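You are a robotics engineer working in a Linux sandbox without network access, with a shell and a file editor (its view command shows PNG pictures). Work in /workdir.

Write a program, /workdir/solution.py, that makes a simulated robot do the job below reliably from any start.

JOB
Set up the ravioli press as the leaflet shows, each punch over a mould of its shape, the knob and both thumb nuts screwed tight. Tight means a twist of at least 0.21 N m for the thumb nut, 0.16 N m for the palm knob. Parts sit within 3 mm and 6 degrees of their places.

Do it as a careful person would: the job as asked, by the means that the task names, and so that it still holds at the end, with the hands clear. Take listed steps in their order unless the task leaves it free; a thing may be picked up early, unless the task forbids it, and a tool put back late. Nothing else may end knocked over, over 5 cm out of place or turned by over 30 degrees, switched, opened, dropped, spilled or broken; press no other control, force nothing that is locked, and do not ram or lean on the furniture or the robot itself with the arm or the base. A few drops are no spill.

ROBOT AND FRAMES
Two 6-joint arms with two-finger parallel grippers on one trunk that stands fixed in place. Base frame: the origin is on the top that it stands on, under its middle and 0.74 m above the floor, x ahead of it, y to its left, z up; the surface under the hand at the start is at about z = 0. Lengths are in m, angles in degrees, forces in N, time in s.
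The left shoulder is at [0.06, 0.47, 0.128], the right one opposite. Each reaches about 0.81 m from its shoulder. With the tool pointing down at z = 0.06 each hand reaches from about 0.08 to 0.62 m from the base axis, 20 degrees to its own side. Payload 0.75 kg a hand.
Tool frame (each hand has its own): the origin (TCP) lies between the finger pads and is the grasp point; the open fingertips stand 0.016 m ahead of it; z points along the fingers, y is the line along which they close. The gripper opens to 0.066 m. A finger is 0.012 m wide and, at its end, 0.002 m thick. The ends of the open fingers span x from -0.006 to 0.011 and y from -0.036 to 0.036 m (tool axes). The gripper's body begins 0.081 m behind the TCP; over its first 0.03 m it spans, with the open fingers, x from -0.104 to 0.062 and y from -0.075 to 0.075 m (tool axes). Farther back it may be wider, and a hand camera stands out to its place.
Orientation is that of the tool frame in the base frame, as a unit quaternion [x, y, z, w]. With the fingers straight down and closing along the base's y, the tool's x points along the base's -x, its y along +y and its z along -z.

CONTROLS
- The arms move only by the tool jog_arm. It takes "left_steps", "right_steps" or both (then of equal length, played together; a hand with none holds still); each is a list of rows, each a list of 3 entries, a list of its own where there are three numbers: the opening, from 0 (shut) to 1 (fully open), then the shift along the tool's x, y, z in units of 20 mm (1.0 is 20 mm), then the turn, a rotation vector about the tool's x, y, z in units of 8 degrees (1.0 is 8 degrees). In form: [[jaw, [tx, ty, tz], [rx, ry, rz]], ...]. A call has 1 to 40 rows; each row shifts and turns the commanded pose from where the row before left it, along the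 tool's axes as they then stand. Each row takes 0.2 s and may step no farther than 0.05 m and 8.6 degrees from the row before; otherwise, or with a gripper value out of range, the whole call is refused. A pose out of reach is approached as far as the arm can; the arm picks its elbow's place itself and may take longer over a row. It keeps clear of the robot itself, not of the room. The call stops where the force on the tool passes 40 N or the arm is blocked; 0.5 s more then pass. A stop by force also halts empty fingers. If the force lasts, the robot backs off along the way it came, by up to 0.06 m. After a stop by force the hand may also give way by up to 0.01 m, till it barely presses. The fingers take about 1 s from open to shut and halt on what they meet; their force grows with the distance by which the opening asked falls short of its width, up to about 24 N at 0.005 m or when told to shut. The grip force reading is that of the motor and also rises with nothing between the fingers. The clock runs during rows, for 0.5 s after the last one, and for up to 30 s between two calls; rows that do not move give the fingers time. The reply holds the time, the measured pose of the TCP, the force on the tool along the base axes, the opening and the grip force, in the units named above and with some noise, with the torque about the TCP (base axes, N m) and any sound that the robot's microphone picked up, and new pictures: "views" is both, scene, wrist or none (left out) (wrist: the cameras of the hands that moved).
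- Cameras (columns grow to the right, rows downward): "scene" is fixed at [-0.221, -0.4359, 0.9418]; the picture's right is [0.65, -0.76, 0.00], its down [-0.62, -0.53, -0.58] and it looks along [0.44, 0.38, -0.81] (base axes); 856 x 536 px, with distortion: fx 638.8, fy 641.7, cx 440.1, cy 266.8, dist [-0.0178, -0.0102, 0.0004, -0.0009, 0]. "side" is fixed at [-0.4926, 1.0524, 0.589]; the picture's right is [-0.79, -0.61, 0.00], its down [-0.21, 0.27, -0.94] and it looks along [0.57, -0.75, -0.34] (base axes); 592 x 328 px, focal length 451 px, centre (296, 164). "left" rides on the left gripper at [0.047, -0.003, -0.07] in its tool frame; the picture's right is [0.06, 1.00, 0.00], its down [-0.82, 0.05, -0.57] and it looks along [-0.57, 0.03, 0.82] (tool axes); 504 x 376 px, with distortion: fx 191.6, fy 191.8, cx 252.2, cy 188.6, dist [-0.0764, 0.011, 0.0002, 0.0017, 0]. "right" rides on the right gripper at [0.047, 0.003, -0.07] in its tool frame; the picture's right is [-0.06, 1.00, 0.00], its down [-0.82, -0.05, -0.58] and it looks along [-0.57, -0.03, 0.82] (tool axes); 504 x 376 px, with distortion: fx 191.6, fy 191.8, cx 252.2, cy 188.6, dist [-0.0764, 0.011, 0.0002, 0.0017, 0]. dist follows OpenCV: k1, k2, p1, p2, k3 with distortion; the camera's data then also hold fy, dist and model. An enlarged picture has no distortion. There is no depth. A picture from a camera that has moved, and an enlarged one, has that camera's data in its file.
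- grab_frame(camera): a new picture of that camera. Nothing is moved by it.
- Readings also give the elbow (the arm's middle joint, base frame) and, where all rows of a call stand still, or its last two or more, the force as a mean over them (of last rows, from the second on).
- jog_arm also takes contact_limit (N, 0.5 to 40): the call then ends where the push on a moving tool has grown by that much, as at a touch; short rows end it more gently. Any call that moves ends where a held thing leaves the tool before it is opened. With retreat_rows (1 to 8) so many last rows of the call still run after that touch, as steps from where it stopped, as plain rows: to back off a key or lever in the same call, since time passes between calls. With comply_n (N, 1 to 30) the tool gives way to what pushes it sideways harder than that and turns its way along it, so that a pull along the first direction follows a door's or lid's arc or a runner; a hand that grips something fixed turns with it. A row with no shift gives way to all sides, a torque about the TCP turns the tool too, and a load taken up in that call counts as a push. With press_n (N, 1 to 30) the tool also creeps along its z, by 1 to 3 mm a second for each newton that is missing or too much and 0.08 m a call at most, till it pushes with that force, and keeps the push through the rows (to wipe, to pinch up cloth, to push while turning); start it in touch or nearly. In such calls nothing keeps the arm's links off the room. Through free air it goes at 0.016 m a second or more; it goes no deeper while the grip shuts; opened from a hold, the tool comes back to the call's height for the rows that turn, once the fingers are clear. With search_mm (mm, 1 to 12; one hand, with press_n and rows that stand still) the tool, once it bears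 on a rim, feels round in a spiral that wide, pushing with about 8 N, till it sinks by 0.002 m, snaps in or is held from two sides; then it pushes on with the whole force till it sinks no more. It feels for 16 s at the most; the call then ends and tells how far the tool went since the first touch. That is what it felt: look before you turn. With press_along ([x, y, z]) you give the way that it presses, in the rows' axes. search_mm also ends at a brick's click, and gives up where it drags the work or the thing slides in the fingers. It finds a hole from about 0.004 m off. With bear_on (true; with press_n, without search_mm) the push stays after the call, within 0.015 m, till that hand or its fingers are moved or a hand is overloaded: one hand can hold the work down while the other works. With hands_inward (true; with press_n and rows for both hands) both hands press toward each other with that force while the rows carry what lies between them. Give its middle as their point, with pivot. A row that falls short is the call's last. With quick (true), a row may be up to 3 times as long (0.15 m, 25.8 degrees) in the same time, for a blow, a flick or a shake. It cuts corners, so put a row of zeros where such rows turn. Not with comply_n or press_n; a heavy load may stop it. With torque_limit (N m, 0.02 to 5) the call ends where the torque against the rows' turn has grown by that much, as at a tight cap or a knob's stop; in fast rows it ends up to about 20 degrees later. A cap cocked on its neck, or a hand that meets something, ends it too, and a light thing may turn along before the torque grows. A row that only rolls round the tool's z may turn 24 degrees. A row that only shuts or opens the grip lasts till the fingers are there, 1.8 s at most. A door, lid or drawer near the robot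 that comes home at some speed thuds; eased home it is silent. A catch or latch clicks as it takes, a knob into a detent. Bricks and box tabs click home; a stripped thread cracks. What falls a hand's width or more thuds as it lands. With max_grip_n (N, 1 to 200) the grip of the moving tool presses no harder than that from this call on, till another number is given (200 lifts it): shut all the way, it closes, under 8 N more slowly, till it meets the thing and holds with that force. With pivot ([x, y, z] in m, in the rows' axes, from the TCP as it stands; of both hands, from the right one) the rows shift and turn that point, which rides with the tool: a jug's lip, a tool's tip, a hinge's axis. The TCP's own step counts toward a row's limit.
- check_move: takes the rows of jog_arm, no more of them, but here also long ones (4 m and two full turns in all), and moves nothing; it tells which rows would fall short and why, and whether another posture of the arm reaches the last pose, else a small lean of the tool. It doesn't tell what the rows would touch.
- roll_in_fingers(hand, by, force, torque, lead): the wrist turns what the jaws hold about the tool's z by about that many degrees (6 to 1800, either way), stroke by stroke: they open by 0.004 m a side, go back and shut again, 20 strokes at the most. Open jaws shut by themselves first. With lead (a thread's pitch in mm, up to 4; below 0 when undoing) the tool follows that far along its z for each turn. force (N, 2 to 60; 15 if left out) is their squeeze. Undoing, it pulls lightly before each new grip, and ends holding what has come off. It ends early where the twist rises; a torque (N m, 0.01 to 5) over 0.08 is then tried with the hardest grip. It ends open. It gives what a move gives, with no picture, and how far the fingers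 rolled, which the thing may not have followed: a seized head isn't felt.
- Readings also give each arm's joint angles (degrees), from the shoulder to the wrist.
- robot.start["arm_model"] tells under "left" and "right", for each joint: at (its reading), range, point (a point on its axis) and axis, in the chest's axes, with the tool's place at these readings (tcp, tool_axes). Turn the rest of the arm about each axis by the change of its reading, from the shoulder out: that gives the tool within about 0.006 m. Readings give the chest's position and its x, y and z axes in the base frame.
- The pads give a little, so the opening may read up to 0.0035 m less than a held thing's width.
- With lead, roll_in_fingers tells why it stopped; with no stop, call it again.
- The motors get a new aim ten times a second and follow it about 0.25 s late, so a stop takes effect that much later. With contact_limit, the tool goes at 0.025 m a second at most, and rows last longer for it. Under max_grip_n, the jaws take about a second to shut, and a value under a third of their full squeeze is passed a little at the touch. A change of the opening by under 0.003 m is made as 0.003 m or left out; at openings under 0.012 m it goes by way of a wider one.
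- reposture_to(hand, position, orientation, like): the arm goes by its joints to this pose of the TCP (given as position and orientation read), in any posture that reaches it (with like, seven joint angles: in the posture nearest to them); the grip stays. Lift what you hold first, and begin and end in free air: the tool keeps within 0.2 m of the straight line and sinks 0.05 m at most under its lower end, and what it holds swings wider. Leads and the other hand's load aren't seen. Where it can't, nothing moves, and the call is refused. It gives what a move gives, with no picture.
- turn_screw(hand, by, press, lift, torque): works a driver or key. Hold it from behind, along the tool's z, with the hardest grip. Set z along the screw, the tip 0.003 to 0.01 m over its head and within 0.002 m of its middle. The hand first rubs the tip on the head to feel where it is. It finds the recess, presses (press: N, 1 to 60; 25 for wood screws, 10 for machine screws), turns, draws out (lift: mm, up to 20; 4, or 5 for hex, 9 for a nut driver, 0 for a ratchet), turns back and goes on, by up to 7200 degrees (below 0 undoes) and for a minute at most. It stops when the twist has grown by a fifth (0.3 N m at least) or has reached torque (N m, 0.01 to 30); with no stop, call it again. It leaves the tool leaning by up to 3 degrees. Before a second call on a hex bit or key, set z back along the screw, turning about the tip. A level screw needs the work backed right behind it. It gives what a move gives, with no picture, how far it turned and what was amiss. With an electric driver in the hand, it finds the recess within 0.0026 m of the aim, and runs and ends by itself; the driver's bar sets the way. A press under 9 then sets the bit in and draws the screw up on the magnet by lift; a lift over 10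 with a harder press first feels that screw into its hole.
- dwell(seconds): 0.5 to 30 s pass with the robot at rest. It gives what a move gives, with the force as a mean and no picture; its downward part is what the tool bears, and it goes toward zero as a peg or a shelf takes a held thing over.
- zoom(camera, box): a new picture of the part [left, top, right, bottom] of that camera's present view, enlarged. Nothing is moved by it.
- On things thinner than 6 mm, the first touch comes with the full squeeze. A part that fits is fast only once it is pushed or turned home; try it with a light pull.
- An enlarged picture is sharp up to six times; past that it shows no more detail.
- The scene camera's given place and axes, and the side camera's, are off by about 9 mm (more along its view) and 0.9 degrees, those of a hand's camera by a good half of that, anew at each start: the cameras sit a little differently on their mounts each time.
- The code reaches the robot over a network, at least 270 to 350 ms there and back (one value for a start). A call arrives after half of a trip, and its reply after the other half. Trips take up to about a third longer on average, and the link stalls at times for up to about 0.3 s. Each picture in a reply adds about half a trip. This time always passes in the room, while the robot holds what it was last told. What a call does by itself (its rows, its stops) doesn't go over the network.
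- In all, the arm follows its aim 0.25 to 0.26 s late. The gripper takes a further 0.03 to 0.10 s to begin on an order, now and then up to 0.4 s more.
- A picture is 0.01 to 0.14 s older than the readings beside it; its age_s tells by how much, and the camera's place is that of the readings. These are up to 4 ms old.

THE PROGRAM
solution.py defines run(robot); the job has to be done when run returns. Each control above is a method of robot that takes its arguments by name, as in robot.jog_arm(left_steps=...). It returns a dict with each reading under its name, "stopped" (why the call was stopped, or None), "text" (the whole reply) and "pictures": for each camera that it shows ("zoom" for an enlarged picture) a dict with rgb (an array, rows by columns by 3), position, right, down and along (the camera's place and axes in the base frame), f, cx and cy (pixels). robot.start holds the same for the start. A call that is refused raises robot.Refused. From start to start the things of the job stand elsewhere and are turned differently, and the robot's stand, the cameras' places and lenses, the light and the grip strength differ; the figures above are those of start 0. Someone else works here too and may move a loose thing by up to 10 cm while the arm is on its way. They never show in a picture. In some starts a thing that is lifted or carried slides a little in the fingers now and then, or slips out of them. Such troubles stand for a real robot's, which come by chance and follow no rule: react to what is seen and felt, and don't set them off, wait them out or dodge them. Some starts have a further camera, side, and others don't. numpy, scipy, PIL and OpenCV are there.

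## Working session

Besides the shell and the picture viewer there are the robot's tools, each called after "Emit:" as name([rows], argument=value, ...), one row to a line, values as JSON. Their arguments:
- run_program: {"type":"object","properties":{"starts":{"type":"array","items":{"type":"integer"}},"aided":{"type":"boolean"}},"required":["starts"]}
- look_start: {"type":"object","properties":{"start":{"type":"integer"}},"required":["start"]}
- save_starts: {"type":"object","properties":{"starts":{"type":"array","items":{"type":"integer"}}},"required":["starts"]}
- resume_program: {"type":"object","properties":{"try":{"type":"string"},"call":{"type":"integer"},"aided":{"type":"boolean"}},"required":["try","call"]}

Start 0 reads:
clock: 0.0
left_position: [0.2748, 0.0937, 0.2847]
left_orientation: [-0.001, 1.0, 0.005, -0.003]
left_ft_force: [0.0, -0.8, 1.1]
left_wrist_torque: [0.04, 0.03, 0.01]
left_gripper_width: 0.0659
left_gripper_force: 0.1
left_joint angles: [60.3, 18.0, 0.0, 54.6, 0.0, 108.1, 60.3]
left_elbow: [0.1339, 0.34, 0.395]
right_position: [0.3962, -0.4702, 0.2786]
right_orientation: [-0.001, 1.0, 0.001, -0.006]
right_ft_force: [-0.8, 0.7, -0.4]
right_wrist_torque: [-0.04, -0.03, -0.02]
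right_gripper_width: 0.0659
right_gripper_force: 0.1
right_joint angles: [-0.1, -3.2, 0.0, 84.1, 0.1, 99.9, -0.2]
right_elbow: [0.103, -0.47, 0.4309]
chest position: [0.0002, 0.0, 0.1279]
chest axes: [[1.0, 0.0, 0.0], [0.0, 1.0, 0.0], [0.0, 0.0, 1.0]]
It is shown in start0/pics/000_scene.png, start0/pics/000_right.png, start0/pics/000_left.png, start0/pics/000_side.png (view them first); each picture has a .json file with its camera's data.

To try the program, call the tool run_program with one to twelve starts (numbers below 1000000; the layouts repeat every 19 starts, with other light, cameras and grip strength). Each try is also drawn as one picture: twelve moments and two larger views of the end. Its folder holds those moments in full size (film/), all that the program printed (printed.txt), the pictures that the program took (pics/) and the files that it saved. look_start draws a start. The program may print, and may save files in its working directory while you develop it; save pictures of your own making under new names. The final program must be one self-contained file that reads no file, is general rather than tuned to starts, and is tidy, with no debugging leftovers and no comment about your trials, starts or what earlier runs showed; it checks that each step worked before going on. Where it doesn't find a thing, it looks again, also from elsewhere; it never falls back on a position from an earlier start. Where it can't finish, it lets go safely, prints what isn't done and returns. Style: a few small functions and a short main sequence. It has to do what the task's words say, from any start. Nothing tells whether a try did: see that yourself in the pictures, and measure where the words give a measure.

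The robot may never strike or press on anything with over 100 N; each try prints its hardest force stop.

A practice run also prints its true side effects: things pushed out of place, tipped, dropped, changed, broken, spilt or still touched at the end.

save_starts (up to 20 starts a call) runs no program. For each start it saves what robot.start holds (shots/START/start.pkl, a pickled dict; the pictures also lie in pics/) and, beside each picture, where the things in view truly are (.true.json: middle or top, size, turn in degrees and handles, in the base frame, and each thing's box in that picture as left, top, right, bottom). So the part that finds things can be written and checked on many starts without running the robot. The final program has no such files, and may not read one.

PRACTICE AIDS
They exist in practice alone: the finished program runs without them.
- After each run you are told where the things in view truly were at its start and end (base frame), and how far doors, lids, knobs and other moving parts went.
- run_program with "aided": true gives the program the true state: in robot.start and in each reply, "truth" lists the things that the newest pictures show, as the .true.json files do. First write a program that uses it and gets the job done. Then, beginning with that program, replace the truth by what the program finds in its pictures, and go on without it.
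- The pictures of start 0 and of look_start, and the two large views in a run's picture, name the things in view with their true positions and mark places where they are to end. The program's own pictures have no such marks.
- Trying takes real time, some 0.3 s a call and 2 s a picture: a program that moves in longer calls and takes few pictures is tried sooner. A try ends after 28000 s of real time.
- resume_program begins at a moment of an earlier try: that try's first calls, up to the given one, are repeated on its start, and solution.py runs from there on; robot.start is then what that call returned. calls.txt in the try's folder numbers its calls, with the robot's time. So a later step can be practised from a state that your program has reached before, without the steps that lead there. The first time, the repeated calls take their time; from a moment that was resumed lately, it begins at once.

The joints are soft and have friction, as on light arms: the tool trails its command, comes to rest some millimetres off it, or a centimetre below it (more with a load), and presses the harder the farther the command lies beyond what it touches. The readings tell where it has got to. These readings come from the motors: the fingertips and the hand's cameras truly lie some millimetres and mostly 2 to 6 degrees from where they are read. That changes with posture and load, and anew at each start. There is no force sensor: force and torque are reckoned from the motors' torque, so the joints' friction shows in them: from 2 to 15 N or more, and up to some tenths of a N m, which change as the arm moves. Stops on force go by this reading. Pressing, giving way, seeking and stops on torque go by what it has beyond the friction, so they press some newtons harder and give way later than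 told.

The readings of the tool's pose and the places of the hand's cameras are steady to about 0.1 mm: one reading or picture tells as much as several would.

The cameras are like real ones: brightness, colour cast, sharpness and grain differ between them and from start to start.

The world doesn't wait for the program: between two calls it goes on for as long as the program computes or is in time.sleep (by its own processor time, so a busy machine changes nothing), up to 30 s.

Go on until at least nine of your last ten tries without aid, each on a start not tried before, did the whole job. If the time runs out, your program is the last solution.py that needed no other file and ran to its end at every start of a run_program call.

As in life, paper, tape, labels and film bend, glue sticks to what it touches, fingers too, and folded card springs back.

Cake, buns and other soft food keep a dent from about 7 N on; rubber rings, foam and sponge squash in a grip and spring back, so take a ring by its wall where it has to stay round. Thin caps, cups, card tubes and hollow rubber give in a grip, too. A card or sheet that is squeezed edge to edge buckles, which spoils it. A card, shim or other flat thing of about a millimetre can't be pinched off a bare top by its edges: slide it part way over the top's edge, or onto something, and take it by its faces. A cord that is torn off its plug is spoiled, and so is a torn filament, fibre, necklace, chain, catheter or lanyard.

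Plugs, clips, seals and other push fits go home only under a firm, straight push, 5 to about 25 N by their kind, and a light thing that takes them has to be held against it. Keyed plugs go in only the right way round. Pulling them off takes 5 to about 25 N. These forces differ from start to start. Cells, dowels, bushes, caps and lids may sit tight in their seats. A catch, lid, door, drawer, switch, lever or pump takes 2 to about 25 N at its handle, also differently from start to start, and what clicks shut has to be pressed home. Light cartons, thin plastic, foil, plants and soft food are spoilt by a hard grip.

```bash
cd /workdir; ls -laR . | head -50; cat start0/pics/*.json; nproc; free -g; python -c "import cv2, scipy, numpy; print(cv2.__version__, scipy.__version__, numpy.__version__)"; pip list 2>/dev/null | head -50
```

```text
.:
total 16
drwxr-xr-x  4 agent agent 4096 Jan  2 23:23 .
drwxr-xr-x 22 root  root  4096 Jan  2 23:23 ..
drwxr-xr-x  2 agent agent 4096 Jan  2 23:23 pics
drwxr-xr-x  3 agent agent 4096 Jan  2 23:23 start0

./pics:
total 8
drwxr-xr-x 2 agent agent 4096 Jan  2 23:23 .
drwxr-xr-x 4 agent agent 4096 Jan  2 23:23 ..

./start0:
total 12
drwxr-xr-x 3 agent agent 4096 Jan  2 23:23 .
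drwxr-xr-x 4 agent agent 4096 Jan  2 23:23 ..
drwxr-xr-x 2 agent agent 4096 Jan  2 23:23 pics

./start0/pics:
total 1696
drwxr-xr-x 2 agent agent   4096 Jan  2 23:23 .
drwxr-xr-x 3 agent agent   4096 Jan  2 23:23 ..
-rw-r--r-- 1 agent agent    273 Jan  1  1970 000_left.json
-rw-r--r-- 1 agent agent 293781 Jan  1  1970 000_left.png
-rw-r--r-- 1 agent agent    276 Jan  1  1970 000_right.json
-rw-r--r-- 1 agent agent 303849 Jan  1  1970 000_right.png
-rw-r--r-- 1 agent agent    279 Jan  1  1970 000_scene.json
-rw-r--r-- 1 agent agent 769644 Jan  1  1970 000_scene.png
-rw-r--r-- 1 agent agent    195 Jan  1  1970 000_side.json
-rw-r--r-- 1 agent agent 337989 Jan  1  1970 000_side.png
{"position": [0.2285, 0.0905, 0.3541], "right": [-0.0601, 0.9982, 0.0106], "down": [0.8204, 0.0433, 0.5701], "along": [0.5686, 0.043, -0.8215], "f": 191.6, "cx": 252.2, "cy": 188.6, "fy": 191.8, "dist": [-0.0764, 0.011, 0.0002, 0.0017, 0], "model": "radial", "age_s": 0.02}{"position": [0.3476, -0.4672, 0.3495], "right": [0.059, 0.9983, 0.0001], "down": [0.8241, -0.0488, 0.5644], "along": [0.5635, -0.0331, -0.8255], "f": 191.6, "cx": 252.2, "cy": 188.6, "fy": 191.8, "dist": [-0.0764, 0.011, 0.0002, 0.0017, 0], "model": "radial", "age_s": 0.019}{"position": [-0.221, -0.4359, 0.9418], "right": [0.6528, -0.7576, 0.0], "down": [-0.6154, -0.5303, -0.5832], "along": [0.4418, 0.3807, -0.8124], "f": 638.8, "cx": 440.1, "cy": 266.8, "fy": 641.7, "dist": [-0.0178, -0.0102, 0.0004, -0.0009, 0], "model": "radial", "age_s": 0.086}{"position": [-0.4926, 1.0524, 0.589], "right": [-0.794, -0.6079, 0.0], "down": [-0.209, 0.273, -0.939], "along": [0.5708, -0.7456, -0.3439], "f": 450.6, "cx": 296.0, "cy": 164.0, "age_s": 0.124}2
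               total        used        free      shared  buff/cache   available
Mem:               3           0           3           0           0           3
Swap:              0           0           0
4.12.0 1.16.1 2.3.5
```

View /workdir/start0/pics/000_scene.png

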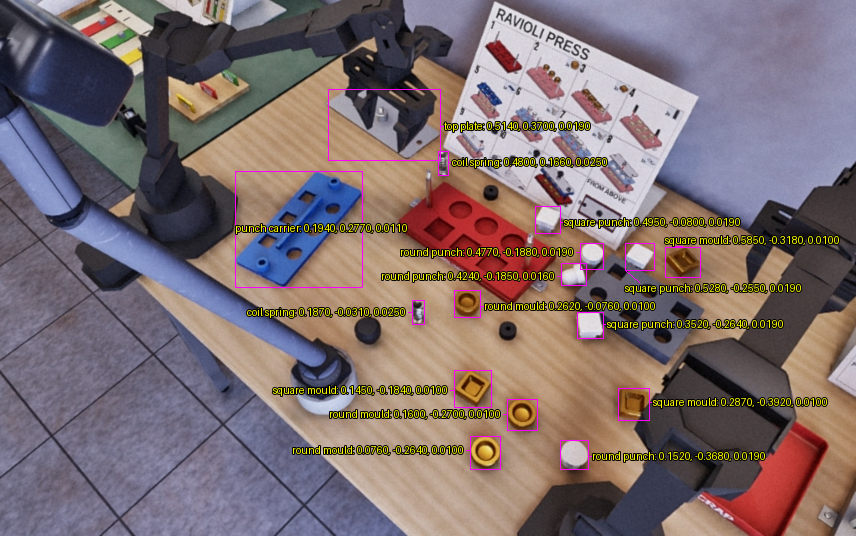

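View /workdir/start0/pics/000_right.png

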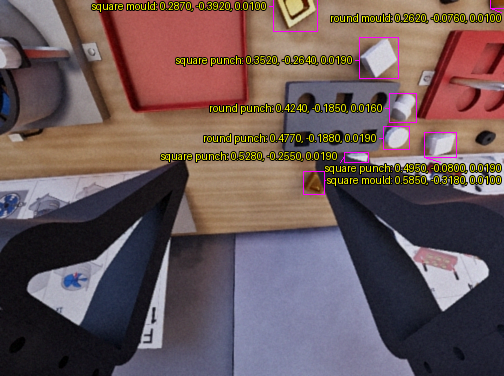

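View /workdir/start0/pics/000_left.png

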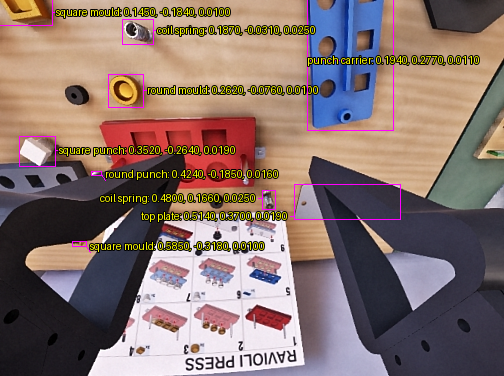

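View /workdir/start0/pics/000_side.png

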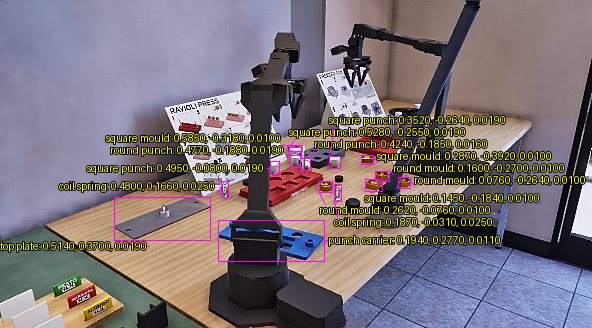

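Emit:
save_starts(starts=[0,1,2,3,4,5,6,7,8,9,10,11,12,13,14,15,16,17,18])

```text
shots/0: start.pkl, pics/000_scene.true.json, pics/000_right.true.json, pics/000_left.true.json, pics/000_side.true.json
shots/1: start.pkl, pics/000_scene.true.json, pics/000_right.true.json, pics/000_left.true.json, pics/000_side.true.json
shots/2: start.pkl, pics/000_scene.true.json, pics/000_right.true.json, pics/000_left.true.json, pics/000_side.true.json
shots/3: start.pkl, pics/000_scene.true.json, pics/000_right.true.json, pics/000_left.true.json, pics/000_side.true.json
shots/4: start.pkl, pics/000_scene.true.json, pics/000_right.true.json, pics/000_left.true.json, pics/000_side.true.json
shots/5: start.pkl, pics/000_scene.true.json, pics/000_right.true.json, pics/000_left.true.json, pics/000_side.true.json
shots/6: start.pkl, pics/000_scene.true.json, pics/000_right.true.json, pics/000_left.true.json, pics/000_side.true.json
shots/7: start.pkl, pics/000_scene.true.json, pics/000_right.true.json, pics/000_left.true.json, pics/000_side.true.json
shots/8: start.pkl, pics/000_scene.true.json, pics/000_right.true.json, pics/000_left.true.json, pics/000_side.true.json
shots/9: start.pkl, pics/000_scene.true.json, pics/000_right.true.json, pics/000_left.true.json, pics/000_side.true.json
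shots/10: start.pkl, pics/000_scene.true.json, pics/000_right.true.json, pics/000_left.true.json, pics/000_side.true.json
shots/11: start.pkl, pics/000_scene.true.json, pics/000_right.true.json, pics/000_left.true.json, pics/000_side.true.json
shots/12: start.pkl, pics/000_scene.true.json, pics/000_right.true.json, pics/000_left.true.json, pics/000_side.true.json
shots/13: start.pkl, pics/000_scene.true.json, pics/000_right.true.json, pics/000_left.true.json, pics/000_side.true.json
shots/14: start.pkl, pics/000_scene.true.json, pics/000_right.true.json, pics/000_left.true.json, pics/000_side.true.json
shots/15: start.pkl, pics/000_scene.true.json, pics/000_right.true.json, pics/000_left.true.json, pics/000_side.true.json
shots/16: start.pkl, pics/000_scene.true.json, pics/000_right.true.json, pics/000_left.true.json, pics/000_side.true.json
shots/17: start.pkl, pics/000_scene.true.json, pics/000_right.true.json, pics/000_left.true.json, pics/000_side.true.json
shots/18: start.pkl, pics/000_scene.true.json, pics/000_right.true.json, pics/000_left.true.json, pics/000_side.true.json
```

```bash
cd /workdir; cat > solution.py <<'EOF'
def run(robot):
    print({k:v for k,v in robot.start.items() if k!='pictures'})
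    for box in ([440,0,710,260],[470,20,590,130],[560,40,690,160],[450,80,570,190],[530,120,660,250],[390,160,570,310],[230,165,370,290],[320,80,460,180],[540,230,710,370],[440,360,600,480],[340,280,530,350]):
        r=robot.zoom(camera='scene',box=box)
    print(r['text'])
EOF
```

```text
(no output)
```

Emit:
run_program(starts=[0], aided=true)

```text
start 0: the program ran to its end; ended at 5 s after 11 calls; force stops 0; side effects: none; picture: runs/002_start0/film.png
truly, at the start (base frame, m): round mould middle [0.262, -0.076, 0.01], turned -132.0 degrees; round punch middle [0.477, -0.188, 0.019], turned -117.0 degrees; round mould middle [0.076, -0.264, 0.01], turned -51.0 degrees; round punch middle [0.424, -0.185, 0.016], turned -11.0 degrees; round mould middle [0.16, -0.27, 0.01], turned 100.0 degrees; round punch middle [0.152, -0.368, 0.019], turned -117.0 degrees; square mould middle [0.145, -0.184, 0.01], turned 97.0 degrees; square punch middle [0.495, -0.08, 0.019], turned -165.0 degrees; square mould middle [0.585, -0.318, 0.01], turned -22.0 degrees; square punch middle [0.528, -0.255, 0.019], turned 3.0 degrees; square mould middle [0.287, -0.392, 0.01], turned 119.0 degrees; square punch middle [0.352, -0.264, 0.019], turned 42.0 degrees; punch carrier middle [0.194, 0.277, 0.011], turned -168.0 degrees; top plate middle [0.514, 0.37, 0.019], turned 88.0 degrees; coil spring middle [0.48, 0.166, 0.025], turned 175.0 degrees; coil spring middle [0.187, -0.031, 0.025], turned 147.0 degrees
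truly, at the end (base frame, m): round mould middle [0.262, -0.076, 0.01], turned -132.0 degrees; round punch middle [0.477, -0.188, 0.019], turned -117.0 degrees; round mould middle [0.076, -0.264, 0.01], turned -51.0 degrees; round punch middle [0.424, -0.185, 0.016], turned -11.0 degrees; round mould middle [0.16, -0.27, 0.01], turned 100.0 degrees; round punch middle [0.152, -0.368, 0.019], turned -117.0 degrees; square mould middle [0.145, -0.184, 0.01], turned 97.0 degrees; square punch middle [0.495, -0.08, 0.019], turned -165.0 degrees; square mould middle [0.585, -0.318, 0.01], turned -22.0 degrees; square punch middle [0.528, -0.255, 0.019], turned 3.0 degrees; square mould middle [0.287, -0.392, 0.01], turned 119.0 degrees; square punch middle [0.352, -0.264, 0.019], turned 42.0 degrees; punch carrier middle [0.194, 0.277, 0.011], turned -168.0 degrees; top plate middle [0.514, 0.37, 0.019], turned 88.0 degrees; coil spring middle [0.48, 0.166, 0.025], turned 175.0 degrees; coil spring middle [0.187, -0.031, 0.025], turned 147.0 degrees
0.0, 0.02]}, {'name': 'square punch', 'centre': [0.528, -0.255, 0.019], 'size': [0.036, 0.036, 0.038], 'yaw': 3.0, 'tilt': 0, 'foot_top_z': [0.0, 0.038]}, {'name': 'square mould', 'centre': [0.287, -0.392, 0.01], 'size': [0.042, 0.042, 0.02], 'yaw': 119.0, 'tilt': 0, 'foot_top_z': [0.0, 0.02]}, {'name': 'square punch', 'centre': [0.352, -0.264, 0.019], 'size': [0.036, 0.036, 0.038], 'yaw': 42.0, 'tilt': 0, 'foot_top_z': [0.0, 0.038]}, {'name': 'punch carrier', 'centre': [0.194, 0.277, 0.011], 'size': [0.256, 0.112, 0.022], 'yaw': -168.0, 'tilt': 0, 'foot_top_z': [0.0, 0.022]}, {'name': 'top plate', 'centre': [0.514, 0.37, 0.019], 'size': [0.256, 0.104, 0.037], 'yaw': 88.0, 'tilt': 0, 'foot_top_z': [0.0, 0.037]}, {'name': 'coil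 spring', 'centre': [0.48, 0.166, 0.025], 'size': [0.019, 0.019, 0.05], 'yaw': 175.0, 'tilt': 0, 'foot_top_z': [0.0, 0.05]}, {'name': 'coil spring', 'centre': [0.187, -0.031, 0.025], 'size': [0.019, 0.019, 0.05], 'yaw': 147.0, 'tilt': 0, 'foot_top_z': [0.0, 0.05]}], 'arm_model': {'left': {'at': [60.29, 18.0, 0.0, 54.65, 0.02, 108.07, 60.31], 'range': [[-175.0, 175.0], [-104.0, 70.0], [0.0, 0.0], [2.0, 178.0], [-175.0, 175.0], [-105.0, 126.0], [-175.0, 175.0]], 'point': [[0.06, 0.47, -0.048], [0.06, 0.47, 0.0], [0.06, 0.47, 0.0], [0.134, 0.3403, 0.2669], [0.2286, 0.1745, 0.3266], [0.276, 0.0916, 0.3564], [0.2753, 0.0927, 0.2517]], 'axis': [[0.0, 0.0, -1.0], [0.8685, 0.4957, 0.0], [0.0, 0.0, 0.0], [0.8685, 0.4957, 0.0], [-0.4731, 0.829, -0.2983], [0.8686, 0.4956, -0.0004], [0.0066, -0.0108, 0.9999]], 'slides': [False, False, False, False, False, False, False], 'tcp': [0.2747, 0.0938, 0.1567], 'tool_axes': [[-1.0, -0.0012, 0.0057], [-0.0011, 0.9999, 0.0108], [-0.0058, 0.0108, -0.9999]]}, 'right': {'at': [-0.12, -3.2, 0.0, 84.06, 0.09, 99.88, -0.24], 'range': [[-175.0, 175.0], [-104.0, 70.0], [0.0, 0.0], [2.0, 178.0], [-175.0, 175.0], [-105.0, 126.0], [-175.0, 175.0]], 'point': [[0.06, -0.47, -0.048], [0.06, -0.47, 0.0], [0.06, -0.47, 0.0], [0.1027, -0.4701, 0.3029], [0.3001, -0.4705, 0.3347], [0.3989, -0.4707, 0.3506], [0.3975, -0.4705, 0.2458]], 'axis': [[0.0, 0.0, 1.0], [0.0021, 1.0, 0.0], [0.0, 0.0, 0.0], [0.0021, 1.0, 0.0], [0.9873, -0.0021, 0.1589], [0.0018, 1.0, 0.0015], [-0.0128, 0.0015, -0.9999]], 'slides': [False, False, False, False, False, False, False], 'tcp': [0.3964, -0.4704, 0.1508], 'tool_axes': [[-0.9999, -0.0015, 0.012], [-0.0015, 1.0, 0.0016], [-0.012, 0.0015, -0.9999]]}}}
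4.50 times; it has an f, cx and cy of its own
```

```bash
cd /workdir; ls runs/002_start0 runs/002_start0/*/; cat runs/002_start0/printed.txt | head -c 3000; echo; cat shots/0/pics/000_scene.true.json; cat runs/002_start0/calls.txt; python -c "
import pickle
d=pickle.load(open('shots/0/start.pkl','rb'))
print(d.keys()); print(d['text'] if 'text' in d else '')
for k,v in d['pictures'].items(): print(k,{a:(b.shape if a=='rgb' else b) for a,b in v.items()})
"
```

```text
runs/002_start0:
calls.txt
film
film.png
pics
printed.txt
solution.py

runs/002_start0/film/:
00_0s.png
01_0s.png
02_0s.png
03_0s.png
04_0s.png
05_0s.png
06_5s.png
07_5s.png
08_5s.png
09_5s.png
10_5s.png
11_5s.png

runs/002_start0/pics/:
000_left.json
000_left.png
000_right.json
000_right.png
000_scene.json
000_scene.png
000_side.json
000_side.png
001_zoom.json
001_zoom.png
002_zoom.json
002_zoom.png
003_zoom.json
003_zoom.png
004_zoom.json
004_zoom.png
005_zoom.json
005_zoom.png
006_zoom.json
006_zoom.png
007_zoom.json
007_zoom.png
008_zoom.json
008_zoom.png
009_zoom.json
009_zoom.png
010_zoom.json
010_zoom.png
011_zoom.json
011_zoom.png
{'stopped': None, 'text': 'clock: 0.0\nleft_position: [0.2748, 0.0937, 0.2847]\nleft_orientation: [-0.001, 1.0, 0.005, -0.003]\nleft_ft_force: [0.0, -0.8, 1.1]\nleft_wrist_torque: [0.04, 0.03, 0.01]\nleft_gripper_width: 0.0659\nleft_gripper_force: 0.1\nleft_joint angles: [60.3, 18.0, 0.0, 54.6, 0.0, 108.1, 60.3]\nleft_elbow: [0.1339, 0.34, 0.395]\nright_position: [0.3962, -0.4702, 0.2786]\nright_orientation: [-0.001, 1.0, 0.001, -0.006]\nright_ft_force: [-0.8, 0.7, -0.4]\nright_wrist_torque: [-0.04, -0.03, -0.02]\nright_gripper_width: 0.0659\nright_gripper_force: 0.1\nright_joint angles: [-0.1, -3.2, 0.0, 84.1, 0.1, 99.9, -0.2]\nright_elbow: [0.103, -0.47, 0.4309]\nchest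 position: [0.0002, 0.0, 0.1279]\nchest axes: [[1.0, 0.0, 0.0], [0.0, 1.0, 0.0], [0.0, 0.0, 1.0]]', 'clock': 0.0, 'left_position': [0.2748, 0.0937, 0.2847], 'left_orientation': [-0.001, 1.0, 0.005, -0.003], 'left_ft_force': [0.0, -0.8, 1.1], 'left_wrist_torque': [0.04, 0.03, 0.01], 'left_gripper_width': 0.0659, 'left_gripper_force': 0.1, 'left_joint angles': [60.3, 18.0, 0.0, 54.6, 0.0, 108.1, 60.3], 'left_elbow': [0.1339, 0.34, 0.395], 'right_position': [0.3962, -0.4702, 0.2786], 'right_orientation': [-0.001, 1.0, 0.001, -0.006], 'right_ft_force': [-0.8, 0.7, -0.4], 'right_wrist_torque': [-0.04, -0.03, -0.02], 'right_gripper_width': 0.0659, 'right_gripper_force': 0.1, 'right_joint angles': [-0.1, -3.2, 0.0, 84.1, 0.1, 99.9, -0.2], 'right_elbow': [0.103, -0.47, 0.4309], 'chest position': [0.0002, 0.0, 0.1279], 'chest axes': [[1.0, 0.0, 0.0], [0.0, 1.0, 0.0], [0.0, 0.0, 1.0]], 'truth': [{'name': 'round mould', 'centre': [0.262, -0.076, 0.01], 'size': [0.044, 0.044, 0.02], 'yaw': -132.0, 'tilt': 0, 'foot_top_z': [0.0, 0.02]}, {'name': 'round punch', 'centre': [0.477, -0.188, 0.019], 'size': [0.038, 0.038, 0.038], 'yaw': -117.0, 'tilt': 0, 'foot_top_z': [0.0, 0.038]}, {'name': 'round mould', 'centre': [0.076, -0.264, 0.01], 'size': [0.044, 0.044, 0.02], 'yaw': -51.0, 'tilt': 0, 'foot_top_z': [0.0, 0.02]}, {'name': 'round punch', 'centre': [0.424, -0.185, 0.016], 'size': [0.038, 0.038, 0.038], 'yaw': -11.0, 'tilt': 74, 'foot_top_z': [-0.01, 0.042]}, {'name': 'round mould', 'centre': [0.16, -0.27, 0.01], 'size': [0.044, 0.044, 0.02], 'yaw': 100.0, 'tilt': 0, 'foot_top_z': [0.0, 0.02]}, {'name': 'round punch', 'centre': [0.152, -0.368, 0.019], 'size': [0.038, 0.038, 0.038], 'yaw': -117.0, 'tilt': 0, 'foot_top_z': [0.0, 0.038]}, {'name': 'square mould', 'centre': [0.145, -0.184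, 0.01], 'size': [0.042, 0.042, 0.02], 'yaw': 97.0, 'tilt': 0, 'foot_top_z': [0.0, 0.02]}, {'name': 'square punch', 'centre': [0.495, -0.08, 0.019], 'size': [0.036, 0.036, 0.038], 'yaw': -165.0, 'tilt': 0, 'foot_top_z': [0.0, 0.038]}, {'name': 'square mould', 'centre': [0.585, -0.318, 0.01], 'size': [0.042, 0.042, 0.02], 'yaw': -22.0, 'tilt': 0, 'foot_top_z': [0.0, 0.02]}, {'name': 'square punch', 'centre': [0.528, -0.255, 0.019], 'size': [0.036, 0.036, 0.038], 'yaw': 3.0, 'tilt': 0, 'foot_top_z': [0.0, 0.038]}, {'
{"time_s": 0.0, "things": [{"name": "round mould", "centre": [0.262, -0.076, 0.01], "size": [0.044, 0.044, 0.02], "yaw": -132.0, "tilt": 0, "foot_top_z": [0.0, 0.02], "box": [454, 290, 480, 317]}, {"name": "round punch", "centre": [0.477, -0.188, 0.019], "size": [0.038, 0.038, 0.038], "yaw": -117.0, "tilt": 0, "foot_top_z": [0.0, 0.038], "box": [580, 243, 603, 269]}, {"name": "round mould", "centre": [0.076, -0.264, 0.01], "size": [0.044, 0.044, 0.02], "yaw": -51.0, "tilt": 0, "foot_top_z": [0.0, 0.02], "box": [470, 436, 500, 469]}, {"name": "round punch", "centre": [0.424, -0.185, 0.016], "size": [0.038, 0.038, 0.038], "yaw": -11.0, "tilt": 74, "foot_top_z": [-0.01, 0.042], "box": [561, 263, 586, 285]}, {"name": "round mould", "centre": [0.16, -0.27, 0.01], "size": [0.044, 0.044, 0.02], "yaw": 100.0, "tilt": 0, "foot_top_z": [0.0, 0.02], "box": [507, 399, 537, 430]}, {"name": "round punch", "centre": [0.152, -0.368, 0.019], "size": [0.038, 0.038, 0.038], "yaw": -117.0, "tilt": 0, "foot_top_z": [0.0, 0.038], "box": [560, 440, 588, 469]}, {"name": "square mould", "centre": [0.145, -0.184, 0.01], "size": [0.042, 0.042, 0.02], "yaw": 97.0, "tilt": 0, "foot_top_z": [0.0, 0.02], "box": [454, 370, 491, 407]}, {"name": "square punch", "centre": [0.495, -0.08, 0.019],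 "size": [0.036, 0.036, 0.038], "yaw": -165.0, "tilt": 0, "foot_top_z": [0.0, 0.038], "box": [535, 206, 560, 233]}, {"name": "square mould", "centre": [0.585, -0.318, 0.01], "size": [0.042, 0.042, 0.02], "yaw": -22.0, "tilt": 0, "foot_top_z": [0.0, 0.02], "box": [665, 247, 700, 277]}, {"name": "square punch", "centre": [0.528, -0.255, 0.019], "size": [0.036, 0.036, 0.038], "yaw": 3.0, "tilt": 0, "foot_top_z": [0.0, 0.038], "box": [625, 243, 654, 270]}, {"name": "square mould", "centre": [0.287, -0.392, 0.01], "size": [0.042, 0.042, 0.02], "yaw": 119.0, "tilt": 0, "foot_top_z": [0.0, 0.02], "box": [618, 388, 649, 420]}, {"name": "square punch", "centre": [0.352, -0.264, 0.019], "size": [0.036, 0.036, 0.038], "yaw": 42.0, "tilt": 0, "foot_top_z": [0.0, 0.038], "box": [577, 312, 603, 338]}, {"name": "punch carrier", "centre": [0.194, 0.277, 0.011], "size": [0.256, 0.112, 0.022], "yaw": -168.0, "tilt": 0, "foot_top_z": [0.0, 0.022], "box": [235, 171, 362, 287]}, {"name": "top plate", "centre": [0.514, 0.37, 0.019], "size": [0.256, 0.104, 0.037], "yaw": 88.0, "tilt": 0, "foot_top_z": [0.0, 0.037], "box": [328, 89, 440, 160]}, {"name": "coil spring", "centre": [0.48, 0.166, 0.025], "size": [0.019, 0.019, 0.05], "yaw": 175.0, "tilt": 0, "foot_top_z": [0.0, 0.05], "box": [438, 151, 448, 175]}, {"name": "coil spring", "centre": [0.187, -0.031, 0.025], "size": [0.019, 0.019, 0.05], "yaw": 147.0, "tilt": 0, "foot_top_z": [0.0, 0.05], "box": [412, 300, 424, 324]}]}1 0.2 s zoom
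2 0.7 s zoom
3 1.1 s zoom
4 1.6 s zoom
5 2.0 s zoom
6 2.5 s zoom
7 2.9 s zoom
8 3.4 s zoom
9 3.9 s zoom
10 4.3 s zoom
11 4.8 s zoom
dict_keys(['stopped', 'text', 'clock', 'left_position', 'left_orientation', 'left_ft_force', 'left_wrist_torque', 'left_gripper_width', 'left_gripper_force', 'left_joint angles', 'left_elbow', 'right_position', 'right_orientation', 'right_ft_force', 'right_wrist_torque', 'right_gripper_width', 'right_gripper_force', 'right_joint angles', 'right_elbow', 'chest position', 'chest axes', 'pictures', 'arm_model'])
clock: 0.0
left_position: [0.2748, 0.0937, 0.2847]
left_orientation: [-0.001, 1.0, 0.005, -0.003]
left_ft_force: [0.0, -0.8, 1.1]
left_wrist_torque: [0.04, 0.03, 0.01]
left_gripper_width: 0.0659
left_gripper_force: 0.1
left_joint angles: [60.3, 18.0, 0.0, 54.6, 0.0, 108.1, 60.3]
left_elbow: [0.1339, 0.34, 0.395]
right_position: [0.3962, -0.4702, 0.2786]
right_orientation: [-0.001, 1.0, 0.001, -0.006]
right_ft_force: [-0.8, 0.7, -0.4]
right_wrist_torque: [-0.04, -0.03, -0.02]
right_gripper_width: 0.0659
right_gripper_force: 0.1
right_joint angles: [-0.1, -3.2, 0.0, 84.1, 0.1, 99.9, -0.2]
right_elbow: [0.103, -0.47, 0.4309]
chest position: [0.0002, 0.0, 0.1279]
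chest axes: [[1.0, 0.0, 0.0], [0.0, 1.0, 0.0], [0.0, 0.0, 1.0]]
scene {'position': array([-0.221 , -0.4359,  0.9418]), 'right': array([ 0.6528, -0.7576,  0.    ]), 'down': array([-0.6154, -0.5303, -0.5832]), 'along': array([ 0.4418,  0.3807, -0.8124]), 'f': 638.8, 'cx': 440.1, 'cy': 266.8, 'fy': 641.7, 'dist': array([-0.0178, -0.0102,  0.0004, -0.0009,  0.    ]), 'model': 'radial', 'age_s': 0.086, 'rgb': (536, 856, 3)}
right {'position': array([ 0.3476, -0.4672,  0.3495]), 'right': array([5.900e-02, 9.983e-01, 1.000e-04]), 'down': array([ 0.8241, -0.0488,  0.5644]), 'along': array([ 0.5635, -0.0331, -0.8255]), 'f': 191.6, 'cx': 252.2, 'cy': 188.6, 'fy': 191.8, 'dist': array([-0.0764,  0.011 ,  0.0002,  0.0017,  0.    ]), 'model': 'radial', 'age_s': 0.019, 'rgb': (376, 504, 3)}
left {'position': array([0.2285, 0.0905, 0.3541]), 'right': array([-0.0601,  0.9982,  0.0106]), 'down': array([0.8204, 0.0433, 0.5701]), 'along': array([ 0.5686,  0.043 , -0.8215]), 'f': 191.6, 'cx': 252.2, 'cy': 188.6, 'fy': 191.8, 'dist': array([-0.0764,  0.011 ,  0.0002,  0.0017,  0.    ]), 'model': 'radial', 'age_s': 0.02, 'rgb': (376, 504, 3)}
side {'position': array([-0.4926,  1.0524,  0.589 ]), 'right': array([-0.794 , -0.6079,  0.    ]), 'down': array([-0.209,  0.273, -0.939]), 'along': array([ 0.5708, -0.7456, -0.3439]), 'f': 450.6, 'cx': 296.0, 'cy': 164.0, 'age_s': 0.124, 'rgb': (328, 592, 3)}
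```

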